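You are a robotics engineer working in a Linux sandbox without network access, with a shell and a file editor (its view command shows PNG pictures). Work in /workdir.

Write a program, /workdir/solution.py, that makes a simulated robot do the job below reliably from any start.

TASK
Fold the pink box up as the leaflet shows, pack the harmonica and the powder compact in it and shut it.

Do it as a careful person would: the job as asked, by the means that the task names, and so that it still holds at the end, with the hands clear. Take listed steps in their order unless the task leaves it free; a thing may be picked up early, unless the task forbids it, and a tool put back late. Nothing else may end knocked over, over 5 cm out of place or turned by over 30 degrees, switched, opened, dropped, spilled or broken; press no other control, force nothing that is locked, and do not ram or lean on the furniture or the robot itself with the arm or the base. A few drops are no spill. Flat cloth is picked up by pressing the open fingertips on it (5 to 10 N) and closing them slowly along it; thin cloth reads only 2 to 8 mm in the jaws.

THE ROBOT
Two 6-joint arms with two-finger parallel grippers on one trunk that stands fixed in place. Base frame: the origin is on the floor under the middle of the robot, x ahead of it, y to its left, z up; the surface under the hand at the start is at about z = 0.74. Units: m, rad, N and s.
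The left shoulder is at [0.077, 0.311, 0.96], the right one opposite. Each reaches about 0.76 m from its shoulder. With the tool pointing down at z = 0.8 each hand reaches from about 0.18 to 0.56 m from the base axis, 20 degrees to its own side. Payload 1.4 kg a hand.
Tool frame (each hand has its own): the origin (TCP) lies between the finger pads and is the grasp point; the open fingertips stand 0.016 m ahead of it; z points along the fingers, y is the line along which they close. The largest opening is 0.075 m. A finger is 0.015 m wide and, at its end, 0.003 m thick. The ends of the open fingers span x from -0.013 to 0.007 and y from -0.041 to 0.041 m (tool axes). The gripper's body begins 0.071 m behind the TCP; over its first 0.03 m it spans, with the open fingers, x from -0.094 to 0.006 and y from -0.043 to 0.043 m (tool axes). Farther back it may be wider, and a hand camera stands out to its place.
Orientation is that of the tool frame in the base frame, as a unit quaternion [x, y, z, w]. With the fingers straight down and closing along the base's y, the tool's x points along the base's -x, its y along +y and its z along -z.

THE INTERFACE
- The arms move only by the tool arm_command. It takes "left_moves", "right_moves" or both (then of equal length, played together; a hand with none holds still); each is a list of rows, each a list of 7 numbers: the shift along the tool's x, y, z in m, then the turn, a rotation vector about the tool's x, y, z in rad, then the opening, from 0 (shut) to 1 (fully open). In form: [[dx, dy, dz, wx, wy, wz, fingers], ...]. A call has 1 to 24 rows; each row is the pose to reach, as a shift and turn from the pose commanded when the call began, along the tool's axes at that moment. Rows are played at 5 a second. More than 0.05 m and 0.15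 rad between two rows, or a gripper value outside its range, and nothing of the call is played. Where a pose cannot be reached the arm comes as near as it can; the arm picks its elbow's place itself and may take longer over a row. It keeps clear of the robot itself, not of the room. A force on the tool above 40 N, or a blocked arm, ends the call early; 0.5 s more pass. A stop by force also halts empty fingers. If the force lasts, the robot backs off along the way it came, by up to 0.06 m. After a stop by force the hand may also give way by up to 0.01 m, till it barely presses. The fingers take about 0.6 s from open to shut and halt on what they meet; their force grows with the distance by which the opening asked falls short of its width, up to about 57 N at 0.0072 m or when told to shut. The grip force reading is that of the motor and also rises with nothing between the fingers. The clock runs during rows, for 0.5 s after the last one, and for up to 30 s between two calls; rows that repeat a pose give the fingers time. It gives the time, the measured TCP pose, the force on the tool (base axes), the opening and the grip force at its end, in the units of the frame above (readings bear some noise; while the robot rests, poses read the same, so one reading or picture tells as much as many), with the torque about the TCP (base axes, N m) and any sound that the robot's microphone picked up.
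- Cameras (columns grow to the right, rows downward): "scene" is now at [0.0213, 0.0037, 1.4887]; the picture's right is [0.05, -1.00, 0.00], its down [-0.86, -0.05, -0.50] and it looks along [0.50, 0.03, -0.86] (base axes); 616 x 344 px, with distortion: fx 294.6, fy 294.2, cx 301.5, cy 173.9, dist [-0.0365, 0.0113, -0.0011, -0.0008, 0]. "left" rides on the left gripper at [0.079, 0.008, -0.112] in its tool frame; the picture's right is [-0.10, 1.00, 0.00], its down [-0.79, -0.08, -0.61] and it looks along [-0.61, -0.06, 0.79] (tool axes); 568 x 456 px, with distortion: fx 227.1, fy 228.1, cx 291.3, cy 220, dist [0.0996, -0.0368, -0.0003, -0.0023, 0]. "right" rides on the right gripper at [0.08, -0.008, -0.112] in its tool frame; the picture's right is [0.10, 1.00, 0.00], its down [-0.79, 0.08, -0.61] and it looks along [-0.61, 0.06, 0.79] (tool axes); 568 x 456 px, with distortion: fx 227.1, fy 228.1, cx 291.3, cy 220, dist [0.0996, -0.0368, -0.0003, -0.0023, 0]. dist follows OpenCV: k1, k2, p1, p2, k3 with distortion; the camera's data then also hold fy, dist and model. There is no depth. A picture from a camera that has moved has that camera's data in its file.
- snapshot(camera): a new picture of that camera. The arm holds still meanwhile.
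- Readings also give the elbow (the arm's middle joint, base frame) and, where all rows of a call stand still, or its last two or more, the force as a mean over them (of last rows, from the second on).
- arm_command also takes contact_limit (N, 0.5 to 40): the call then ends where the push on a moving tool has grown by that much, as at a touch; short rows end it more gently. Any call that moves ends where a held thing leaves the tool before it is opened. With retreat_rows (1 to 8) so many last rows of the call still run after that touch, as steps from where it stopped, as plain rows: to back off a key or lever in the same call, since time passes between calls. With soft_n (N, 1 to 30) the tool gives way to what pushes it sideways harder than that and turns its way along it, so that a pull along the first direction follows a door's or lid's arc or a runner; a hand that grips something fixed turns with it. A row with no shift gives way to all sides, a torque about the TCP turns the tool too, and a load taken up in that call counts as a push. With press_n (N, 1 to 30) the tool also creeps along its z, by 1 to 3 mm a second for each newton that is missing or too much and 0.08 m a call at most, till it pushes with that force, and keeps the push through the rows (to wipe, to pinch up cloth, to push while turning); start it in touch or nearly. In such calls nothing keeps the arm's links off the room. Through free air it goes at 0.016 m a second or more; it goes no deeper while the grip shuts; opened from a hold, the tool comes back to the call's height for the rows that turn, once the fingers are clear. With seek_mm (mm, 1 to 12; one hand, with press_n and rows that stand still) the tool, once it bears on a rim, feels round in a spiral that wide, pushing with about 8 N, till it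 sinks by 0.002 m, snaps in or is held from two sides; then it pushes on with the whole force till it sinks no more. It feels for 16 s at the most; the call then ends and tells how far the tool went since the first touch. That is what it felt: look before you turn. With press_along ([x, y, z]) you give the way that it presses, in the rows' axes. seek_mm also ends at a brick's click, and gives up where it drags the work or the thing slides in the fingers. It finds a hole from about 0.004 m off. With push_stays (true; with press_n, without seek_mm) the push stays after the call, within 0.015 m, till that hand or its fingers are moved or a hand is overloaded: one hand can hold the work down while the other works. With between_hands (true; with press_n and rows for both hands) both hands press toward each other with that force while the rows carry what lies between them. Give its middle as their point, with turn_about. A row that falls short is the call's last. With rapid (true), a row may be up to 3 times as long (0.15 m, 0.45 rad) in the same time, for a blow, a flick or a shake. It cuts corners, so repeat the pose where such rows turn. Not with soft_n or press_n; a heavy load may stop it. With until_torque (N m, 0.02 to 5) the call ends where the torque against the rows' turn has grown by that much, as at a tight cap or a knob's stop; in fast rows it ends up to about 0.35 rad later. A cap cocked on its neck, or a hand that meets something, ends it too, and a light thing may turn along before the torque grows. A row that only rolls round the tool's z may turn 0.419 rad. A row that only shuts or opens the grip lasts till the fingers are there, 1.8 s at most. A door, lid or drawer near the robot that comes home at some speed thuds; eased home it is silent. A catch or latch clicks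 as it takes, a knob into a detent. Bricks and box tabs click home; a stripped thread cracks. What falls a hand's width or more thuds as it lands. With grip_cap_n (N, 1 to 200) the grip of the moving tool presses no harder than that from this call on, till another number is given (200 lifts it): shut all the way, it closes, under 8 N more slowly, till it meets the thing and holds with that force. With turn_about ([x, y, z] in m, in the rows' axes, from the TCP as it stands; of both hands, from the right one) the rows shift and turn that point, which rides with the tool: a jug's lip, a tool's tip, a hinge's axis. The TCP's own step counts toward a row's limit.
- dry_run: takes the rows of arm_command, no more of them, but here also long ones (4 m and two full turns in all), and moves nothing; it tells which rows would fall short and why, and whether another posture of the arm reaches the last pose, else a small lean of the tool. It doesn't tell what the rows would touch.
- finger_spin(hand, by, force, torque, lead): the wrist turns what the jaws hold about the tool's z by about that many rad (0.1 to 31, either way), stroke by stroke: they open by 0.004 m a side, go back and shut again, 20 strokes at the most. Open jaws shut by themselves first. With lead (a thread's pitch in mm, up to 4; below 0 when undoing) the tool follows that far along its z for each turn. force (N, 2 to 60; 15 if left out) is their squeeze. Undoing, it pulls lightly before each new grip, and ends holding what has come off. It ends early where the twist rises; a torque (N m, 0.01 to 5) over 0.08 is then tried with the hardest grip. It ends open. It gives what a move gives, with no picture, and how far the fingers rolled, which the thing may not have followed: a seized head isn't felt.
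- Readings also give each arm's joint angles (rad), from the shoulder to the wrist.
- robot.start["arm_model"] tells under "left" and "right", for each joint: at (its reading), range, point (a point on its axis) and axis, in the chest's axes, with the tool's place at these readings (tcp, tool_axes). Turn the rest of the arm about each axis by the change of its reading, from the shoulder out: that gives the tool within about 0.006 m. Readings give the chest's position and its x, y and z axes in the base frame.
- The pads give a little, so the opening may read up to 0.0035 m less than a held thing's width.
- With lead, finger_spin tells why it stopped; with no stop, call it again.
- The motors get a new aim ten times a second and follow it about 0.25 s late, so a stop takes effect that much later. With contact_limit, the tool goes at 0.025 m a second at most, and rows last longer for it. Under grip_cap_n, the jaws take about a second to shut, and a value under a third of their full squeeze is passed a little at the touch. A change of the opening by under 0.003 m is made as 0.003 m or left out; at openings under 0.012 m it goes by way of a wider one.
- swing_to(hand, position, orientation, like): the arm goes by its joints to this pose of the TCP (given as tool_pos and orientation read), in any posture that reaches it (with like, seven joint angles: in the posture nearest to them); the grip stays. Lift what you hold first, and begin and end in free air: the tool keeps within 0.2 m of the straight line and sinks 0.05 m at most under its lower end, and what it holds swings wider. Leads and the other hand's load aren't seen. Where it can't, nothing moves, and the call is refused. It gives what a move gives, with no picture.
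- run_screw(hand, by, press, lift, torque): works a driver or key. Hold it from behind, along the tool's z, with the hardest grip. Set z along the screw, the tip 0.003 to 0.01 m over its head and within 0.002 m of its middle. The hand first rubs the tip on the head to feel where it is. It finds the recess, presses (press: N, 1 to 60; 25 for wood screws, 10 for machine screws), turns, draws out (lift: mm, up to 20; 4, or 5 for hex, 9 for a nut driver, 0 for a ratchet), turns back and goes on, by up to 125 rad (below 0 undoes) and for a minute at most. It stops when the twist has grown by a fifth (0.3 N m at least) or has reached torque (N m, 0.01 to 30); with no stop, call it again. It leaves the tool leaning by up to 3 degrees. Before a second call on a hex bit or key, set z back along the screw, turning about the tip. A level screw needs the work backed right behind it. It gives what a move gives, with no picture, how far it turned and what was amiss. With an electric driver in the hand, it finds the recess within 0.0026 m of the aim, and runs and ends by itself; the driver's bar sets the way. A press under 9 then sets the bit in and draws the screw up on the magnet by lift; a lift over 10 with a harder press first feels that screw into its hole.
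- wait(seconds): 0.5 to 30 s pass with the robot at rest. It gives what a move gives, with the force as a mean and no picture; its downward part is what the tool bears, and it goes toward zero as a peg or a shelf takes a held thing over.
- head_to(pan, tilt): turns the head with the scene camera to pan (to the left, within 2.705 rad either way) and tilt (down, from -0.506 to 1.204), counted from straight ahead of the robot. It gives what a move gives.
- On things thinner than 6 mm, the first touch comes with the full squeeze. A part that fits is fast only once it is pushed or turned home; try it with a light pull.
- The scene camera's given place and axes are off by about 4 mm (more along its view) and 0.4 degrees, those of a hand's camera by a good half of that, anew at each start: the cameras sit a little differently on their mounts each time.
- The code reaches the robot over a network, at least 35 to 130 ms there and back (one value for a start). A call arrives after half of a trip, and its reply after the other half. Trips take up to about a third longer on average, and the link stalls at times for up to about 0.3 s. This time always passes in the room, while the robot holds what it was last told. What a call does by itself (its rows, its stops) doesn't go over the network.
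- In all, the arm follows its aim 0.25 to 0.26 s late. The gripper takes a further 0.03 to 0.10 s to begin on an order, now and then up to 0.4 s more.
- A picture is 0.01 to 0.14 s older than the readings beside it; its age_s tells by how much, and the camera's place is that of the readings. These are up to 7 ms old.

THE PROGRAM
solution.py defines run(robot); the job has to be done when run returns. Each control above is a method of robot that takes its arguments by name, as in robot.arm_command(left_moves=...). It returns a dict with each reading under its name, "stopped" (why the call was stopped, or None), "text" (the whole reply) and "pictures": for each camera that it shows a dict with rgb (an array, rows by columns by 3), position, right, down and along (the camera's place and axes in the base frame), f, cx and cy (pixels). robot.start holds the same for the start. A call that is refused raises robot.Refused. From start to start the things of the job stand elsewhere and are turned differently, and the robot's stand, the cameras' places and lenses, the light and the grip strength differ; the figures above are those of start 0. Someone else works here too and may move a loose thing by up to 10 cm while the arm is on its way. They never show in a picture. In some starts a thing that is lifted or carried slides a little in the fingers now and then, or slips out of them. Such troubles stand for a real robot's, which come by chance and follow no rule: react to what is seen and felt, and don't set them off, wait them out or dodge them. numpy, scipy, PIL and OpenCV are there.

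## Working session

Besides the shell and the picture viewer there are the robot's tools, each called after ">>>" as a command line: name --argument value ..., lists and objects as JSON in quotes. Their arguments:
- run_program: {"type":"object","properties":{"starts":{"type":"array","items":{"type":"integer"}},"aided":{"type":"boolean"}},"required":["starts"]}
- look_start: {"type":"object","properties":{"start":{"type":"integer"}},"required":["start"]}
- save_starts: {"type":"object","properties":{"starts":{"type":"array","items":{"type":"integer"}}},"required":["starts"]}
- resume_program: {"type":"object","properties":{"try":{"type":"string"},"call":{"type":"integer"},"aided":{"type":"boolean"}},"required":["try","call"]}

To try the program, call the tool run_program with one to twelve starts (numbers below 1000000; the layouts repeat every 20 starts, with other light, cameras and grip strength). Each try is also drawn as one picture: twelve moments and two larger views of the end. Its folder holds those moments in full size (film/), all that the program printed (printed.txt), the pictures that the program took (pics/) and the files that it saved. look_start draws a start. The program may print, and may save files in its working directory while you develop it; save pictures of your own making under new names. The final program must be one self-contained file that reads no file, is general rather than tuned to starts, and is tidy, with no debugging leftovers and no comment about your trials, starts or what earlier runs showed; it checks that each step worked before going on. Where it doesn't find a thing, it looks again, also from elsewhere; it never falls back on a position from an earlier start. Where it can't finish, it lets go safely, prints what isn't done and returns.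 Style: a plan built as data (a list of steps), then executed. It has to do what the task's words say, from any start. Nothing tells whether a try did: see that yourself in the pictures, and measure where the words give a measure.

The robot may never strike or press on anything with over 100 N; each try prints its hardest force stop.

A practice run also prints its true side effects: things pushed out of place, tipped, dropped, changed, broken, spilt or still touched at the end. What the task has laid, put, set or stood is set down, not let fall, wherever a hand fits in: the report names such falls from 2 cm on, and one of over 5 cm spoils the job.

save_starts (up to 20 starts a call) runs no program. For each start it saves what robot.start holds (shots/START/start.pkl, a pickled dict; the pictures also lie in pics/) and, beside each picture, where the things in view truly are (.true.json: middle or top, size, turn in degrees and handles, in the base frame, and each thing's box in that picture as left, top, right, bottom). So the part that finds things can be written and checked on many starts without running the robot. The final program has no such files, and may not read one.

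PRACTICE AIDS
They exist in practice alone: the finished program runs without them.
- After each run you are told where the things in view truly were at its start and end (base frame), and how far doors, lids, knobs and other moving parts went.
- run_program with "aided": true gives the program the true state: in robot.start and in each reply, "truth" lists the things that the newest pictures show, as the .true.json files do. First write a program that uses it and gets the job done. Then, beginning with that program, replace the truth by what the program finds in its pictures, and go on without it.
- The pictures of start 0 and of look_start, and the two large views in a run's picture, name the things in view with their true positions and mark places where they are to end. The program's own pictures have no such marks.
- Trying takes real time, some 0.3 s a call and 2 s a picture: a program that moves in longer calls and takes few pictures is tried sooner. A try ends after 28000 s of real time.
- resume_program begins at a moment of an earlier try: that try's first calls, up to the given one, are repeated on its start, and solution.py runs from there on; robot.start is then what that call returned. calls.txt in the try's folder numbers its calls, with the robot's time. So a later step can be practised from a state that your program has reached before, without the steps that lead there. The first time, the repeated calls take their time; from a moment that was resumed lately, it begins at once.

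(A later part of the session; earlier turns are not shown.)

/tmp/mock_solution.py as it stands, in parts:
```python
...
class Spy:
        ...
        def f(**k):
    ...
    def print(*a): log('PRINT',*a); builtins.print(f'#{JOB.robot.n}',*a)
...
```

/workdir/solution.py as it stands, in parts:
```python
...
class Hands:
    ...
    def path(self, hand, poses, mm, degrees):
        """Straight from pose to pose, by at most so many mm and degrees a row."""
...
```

View /workdir/v/a.png

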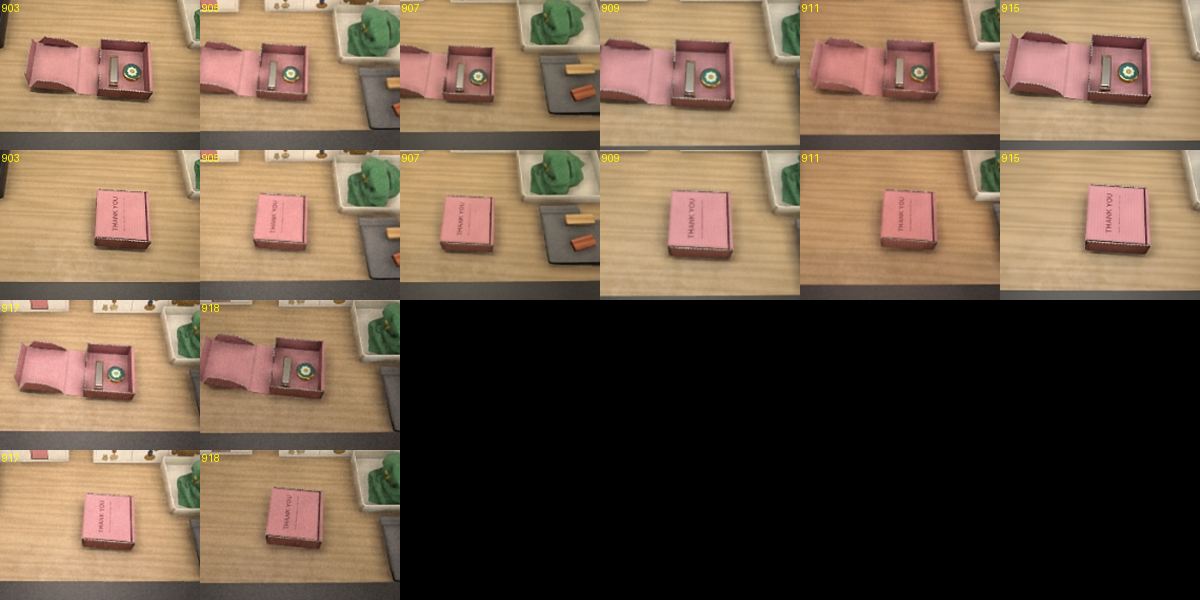

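View /workdir/runs/129_start909/film.png

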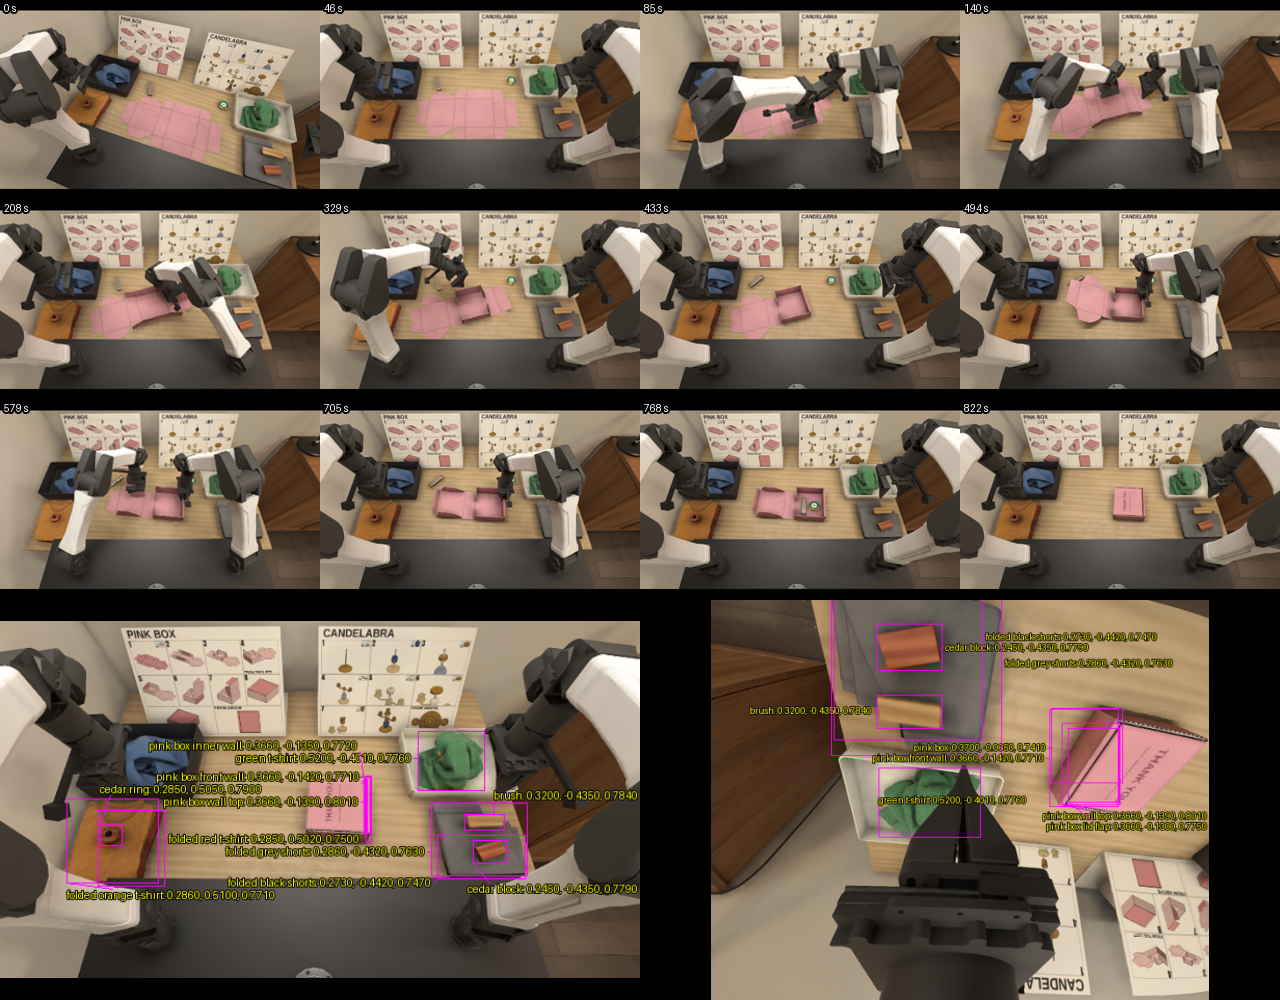

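```bash
cd /workdir; sed -n 1180,1300p solution.py
```

```text
    touch_down(job, hand, outside)
    job.hands.move(hand, beneath, under_edge(1, 24, 30), under_edge(5, 32, 12), grip(10, 38), mm=6, rest=1)
    job.hands.move(hand, *[grip(front, 40 - 0.25 * front) for front in (24, 38, 52, 66, 78)], mm=10, rest=1)
    held = job.hands.gap(hand) > 0.8
    job.hands.move(hand, grip(60, 20), grip(40, 20), grip(40, 20, 36), back_off(grip(40, 20, 36), 35), mm=12)
    if not held:
        raise Trouble("the jaws missed the inner wall")


def on_inner_wall(front, rim, inner, reach, tilt, gap, ahead, down):
    """The leading fingertip on the inner wall's outer face, `reach` beyond its crease, pushing ahead and down."""
    R, t = panel_poses({**dict.fromkeys(CREASES, 0), "front": front, "rim": rim, "inner": inner})["inner"]
    return Pose(R @ (ALONG_FRONT, -142.5 - reach, 0) + t, frame(leaning(V, tilt), V), gap,
                (0, gap / 2 + FINGER / 2, TIP), ahead * V - down * UP)


# The inner wall is pushed close to its crease, so that the narrow rim bends first.
UPRIGHT = [(50, 3, 26, 16, 45, 50, 1.5, 0), (65, 3, 29, 15, 45, 50, 2, 0), (80, 4, 32, 15, 45, 44, 2.5, 0.5)]
ROLL_OVER = [(90, 8, 40, 15, 48, 36, 6, 4), (90, 22, 45, 15, 48, 30, 6.5, 7.5), (90, 48, 45, 16, 36, 25, 4.5, 9),
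             (90, 72, 45, 18, 24, 23, 3, 9), (90, 90, 47, 23, 10, 23, 2, 7)]
ROLL_DOWN = [(90, 90, 56, 32, 2, 26, 2, 5), (90, 90, 62, 45, 0, 30, 2, 4), (90, 90, 65, 54, 0, 32, 2, 2)]


def roll_in(job, hand):
    """Pushes the front wall upright, rolls the inner wall in over the ears and squeezes it home."""
    def push(rows):
        for row in rows:
            job.hands.move(hand, on_inner_wall(*row), mm=8)

    start = on_inner_wall(34, 2, 22, 16, 45, 50, 0, 0).shifted((ALONG_FRONT_LOW - ALONG_FRONT) * U)
    job.hands.move(hand, start.shifted((0, -57, 52)), start.shifted((0, -35, 12)), start.shifted((0, -8, 0)), mm=14)
    push(UPRIGHT)
    for name, angle, sigma in zip(("front", "rim", "inner"), UPRIGHT[-1], (8, 2, 6)):
        job.expect(name, angle, sigma)
    job.check(hand)
    push(ROLL_OVER)
    job.hands.move(OTHER[hand], side_grip(job, 88.7, 0, 16))
    push(ROLL_DOWN)
    job.hands.move(hand, astride_front(8), astride_front(0), mm=4, rest=2)
    for name, angle in (("front", 90), ("rim", 88), ("inner", 92)):
        job.expect(name, angle, 0.5)


def astride_front(gap, height=11):
    """The jaws about the double wall, leant so that the other hand has room on the rim."""
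    return Pose((ALONG_FRONT, -73, height), frame(leaning(U, 25), V), gap)


def holds_front(job, hand):
    return 6 < job.hands.gap(hand) < 12


def clasp_front(job, hand):
    """Shuts a double wall that has sprung open: one finger stands the front wall up, the other sweeps the inner in."""
    def outside(v, height, tilt, gap, ahead=0.0):
        return Pose((ALONG_FRONT, v, height), frame(leaning(V, tilt), V), gap, (0, -gap / 2, TIP), ahead * V)

    job.hands.travel(hand, outside(-150, 130, 45, 66))
    job.hands.move(hand, outside(-150, 30, 45, 66))
    job.hands.move(hand, outside(-110, 30, 45, 66), outside(-80, 40, 45, 66, 2.5), outside(-79, 38, 20, 52, 2.5),
                   outside(-79, 24, 5, 42, 2.5), outside(-79, 14, 0, 36, 2), mm=8)
    job.hands.move(hand, astride_front(8), astride_front(0), mm=4, rest=2)


ON_RIM = Pose((62, -71, 63), frame(-0.33 * U - 0.55 * V - UP, U + 0.5 * V), 0)


def seat_tabs(job, hand):
    """The other hand presses on the rim while the jaws ease off the double wall, till both tabs have clicked home."""
    hands, helper = job.hands, OTHER[hand]
    if not holds_front(job, hand):
        clasp_front(job, hand)
    if not holds_front(job, hand):
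        raise Trouble("the inner wall does not lie against the front wall")
    job.hold = None
    let_go(job, helper)
    hands.travel(helper, ON_RIM.shifted((0, 70, 80)))
    hands.move(helper, ON_RIM.shifted((0, 15, 30)))
    job.check(helper)
    grip = hands.pose(hand)
    touch_down(job, helper, ON_RIM.but(push=-8 * UP))
    for press in (20, 24, 26, 26, 26):
        hands.move(hand, grip, rest=2)
        hands.move(helper, ON_RIM.but(push=-press * UP), rest=1)
        hands.move(hand, grip.but(gap=10), grip.but(gap=10), grip.but(gap=16), rest=1)
        if hands.clicks >= 2:
            break
    hands.move(helper, ON_RIM, ON_RIM.shifted(15 * UP), ON_RIM.shifted((0, 70, 80)))
    hands.park(helper)
    hands.move(hand, grip.but(gap=40), grip.but(gap=44).shifted(80 * UP))
    if not hands.clicks:
        raise Trouble("the tabs do not click home")


# ---------------------------------------------------------------- the lid

def front_grip(gap=0.0, press=0.0):
    """Astride the double front wall; the push bears on the floor of the box."""
    return Pose((30, -33, 28), frame(-UP, V), gap, (0, 40, TIP), -press * UP)


def hold_front(job, hand):
    """Pinches the double front wall and presses the box onto the table."""
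    around = front_grip(gap=50)
    job.hands.travel(hand, around.shifted(120 * UP))
    job.hands.move(hand, around.shifted(60 * UP))
    job.check(hand)
    job.hands.move(hand, around, mm=14)
    job.hands.move(hand, front_grip(), rest=2)
    if not 6 < job.hands.gap(hand) < 13:
        raise Trouble("the jaws missed the front wall")
    if not is_at(job, job.work_place, 12):
        slide_held(job, hand)
    job.hands.move(hand, job.hands.pose(hand, front_grip().point, job.hands.goal[hand]).but(push=-18 * UP))


def slide_held(job, hand):
    """Slides the box to its work place by the wall that a hand holds."""
    grip = job.hands.pose(hand, front_grip().point).but(gap=0)
    job.hands.move(hand, grip, carried(grip, *way_to(job, job.work_place)), mm=10, degrees=2.5, rest=1)
    job.belief.reset(PART["box"], job.work_place, (0.01, 0.01, 0.08))
```

```bash
cd /workdir; awk '$2>325 && $2<440' runs/129_start909/calls.txt | awk '{printf "%s:%s:%s  ",$1,$2,substr($4,1,4)} END{print ""}'; ls runs/129_start909/pics | head -100 | tr '\n' ' '
```

```text
194:325.6:arm_  195:329.5:arm_  196:330.6:arm_  197:330.7:snap  198:332.1:arm_  199:334.0:arm_  200:335.4:arm_  201:337.3:arm_  202:338.5:arm_  203:338.5:snap  204:339.9:arm_  205:341.4:arm_  206:345.0:arm_  207:348.8:arm_  208:352.2:arm_  209:355.1:arm_  210:356.7:arm_  211:357.9:arm_  212:359.7:arm_  213:359.8:snap  214:361.1:arm_  215:362.4:arm_  216:363.4:arm_  217:364.7:arm_  218:365.4:swin  219:366.4:arm_  220:367.1:arm_  221:368.8:arm_  222:369.6:arm_  223:370.5:arm_  224:371.5:arm_  225:372.9:arm_  226:375.4:arm_  227:377.6:arm_  228:379.1:arm_  229:383.3:arm_  230:385.8:arm_  231:386.9:arm_  232:387.0:snap  233:388.3:arm_  234:390.1:arm_  235:391.3:arm_  236:392.6:arm_  237:394.8:arm_  238:397.4:arm_  239:399.7:arm_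  240:401.7:arm_  241:402.8:arm_  242:404.0:arm_  243:406.4:arm_  244:406.5:snap  245:406.5:snap  246:409.0:arm_  247:410.9:arm_  248:411.0:snap  249:412.2:arm_  250:413.8:arm_  251:417.1:arm_  252:419.5:arm_  253:422.3:arm_  254:424.4:arm_  255:426.2:arm_  256:427.8:arm_  257:430.1:arm_  258:432.5:arm_  259:432.5:snap  260:432.8:snap  261:435.4:arm_  262:436.6:arm_  263:436.6:snap  264:438.4:arm_  
000_left.json 000_left.png 000_right.json 000_right.png 000_scene.json 000_scene.png 004_scene.json 004_scene.png 006_left.json 006_left.png 009_left.json 009_left.png 011_left.json 011_left.png 014_left.json 014_left.png 016_left.json 016_left.png 018_left.json 018_left.png 021_scene.json 021_scene.png 023_right.json 023_right.png 026_right.json 026_right.png 028_right.json 028_right.png 031_right.json 031_right.png 033_right.json 033_right.png 035_right.json 035_right.png 038_scene.json 038_scene.png 039_scene.json 039_scene.png 040_scene.json 040_scene.png 041_scene.json 041_scene.png 044_scene.json 044_scene.png 058_scene.json 058_scene.png 073_left.json 073_left.png 090_left.json 090_left.png 104_left.json 104_left.png 108_left.json 108_left.png 124_left.json 124_left.png 125_scene.json 125_scene.png 138_left.json 138_left.png 139_scene.json 139_scene.png 149_right.json 149_right.png 175_right.json 175_right.png 182_right.json 182_right.png 186_right.json 186_right.png 193_right.json 193_right.png 204_left.json 204_left.png 211_left.json 211_left.png 214_left.json 214_left.png 221_left.json 221_left.png 231_left.json 231_left.png 237_right.json 237_right.png 248_right.json 248_right.png 268_left.json 268_left.png 281_scene.json 281_scene.png 282_scene.json 282_scene.png 285_left.json 285_left.png 297_scene.json 297_scene.png 298_scene.json 298_scene.png 301_right.json 301_right.png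 
```

```bash
cd /workdir; cat > dev/seatcount.py <<'E'
import glob,os,sys
for d in sorted(glob.glob('/workdir/runs/12[89]_*')):
    calls=[l.split() for l in open(d+'/calls.txt') if l.strip() and l.split()[0].isdigit()]
    cams=[f.split('_')[1][:-4] for f in sorted(os.listdir(d+'/pics'),key=lambda f:(int(f.split('_')[0]),f)) if f.endswith('.png') and not f.startswith('000')]
    snaps=[(int(c[0]),float(c[1])) for c in calls if c[3]=='snapshot']
    if len(cams)!=len(snaps): print(d,'mismatch',len(cams),len(snaps)); continue
    out=[]
    for i in range(3,len(cams)-1):
        if cams[i-3:i+2]==['scene','scene','left','scene','scene'] and snaps[i][1]>250:
            out.append((snaps[i-1][1],snaps[i][0]-snaps[i-1][0]-1))
    print(os.path.basename(d),out)
E
python dev/seatcount.py; sed -n 565,590p solution.py; grep -n "clicks" solution.py; grep -c . runs/12[89]_*/printed.txt | grep -v ':1$'; python -m pyflakes solution.py; grep -n -E "open\(|np.load|pickle|truth|imwrite|\.save\(" solution.py
```

```text
128_start800 []
128_start801 [(436.1, 10)]
128_start802 [(442.7, 10)]
128_start804 []
128_start806 [(516.1, 10)]
128_start808 []
128_start810 []
128_start812 [(413.3, 10)]
128_start813 []
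128_start814 [(414.8, 10)]
128_start816 []
128_start819 []
129_start903 []
129_start905 [(462.0, 10)]
129_start907 []
129_start909 [(411.0, 10)]
129_start911 [(421.2, 10)]
129_start915 [(443.8, 10)]
129_start917 [(413.4, 10)]
129_start918 [(424.9, 10)]

    The robot counts rows from the pose last commanded, which is kept as a hand's `aim`."""

    def __init__(self, robot, belief):
        self.robot, self.belief, self.arms = robot, belief, belief.arms
        self.reading, self.clicks = robot.start, 0
        self.aim = {hand: read_pose(self.reading, hand) for hand in HANDS}
        self.goal, self.load, self.way, self.trim = {}, {}, {}, {}
        self.opening = {hand: min(WIDE, self.gap(hand)) for hand in HANDS}
        self.parking = {hand: arm.solve_afresh(np.diag([-1.0, 1, -1]), np.array([0.3, SIDE[hand] * 0.36, 0.99]))[0]
                        for hand, arm in self.arms.items()}
        for hand in HANDS:
            self.give_up_goal(hand)

    def call(self, control, **arguments):
        """Calls one of the robot's controls and counts the clicks that were heard meanwhile."""
        reply = getattr(self.robot, control)(**arguments)
        self.clicks += "".join(re.findall("heard:.*", reply["text"])).count("click")
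        return reply

    def give_up_goal(self, hand):
        self.goal[hand] = self.joints(hand)
        self.load[hand], self.way[hand], self.trim[hand] = np.zeros((3, 6))

    def joints(self, hand):
        return np.array(self.reading[hand + "_joint angles"])[JOINTS]
570:        self.reading, self.clicks = robot.start, 0
580:        """Calls one of the robot's controls and counts the clicks that were heard meanwhile."""
582:        self.clicks += "".join(re.findall("heard:.*", reply["text"])).count("click")
1265:        if hands.clicks >= 2:
1270:    if not hands.clicks:
runs/128_start801/printed.txt:2
runs/128_start802/printed.txt:2
runs/128_start806/printed.txt:2
runs/129_start918/printed.txt:2
python3.13: No module named pyflakes
```

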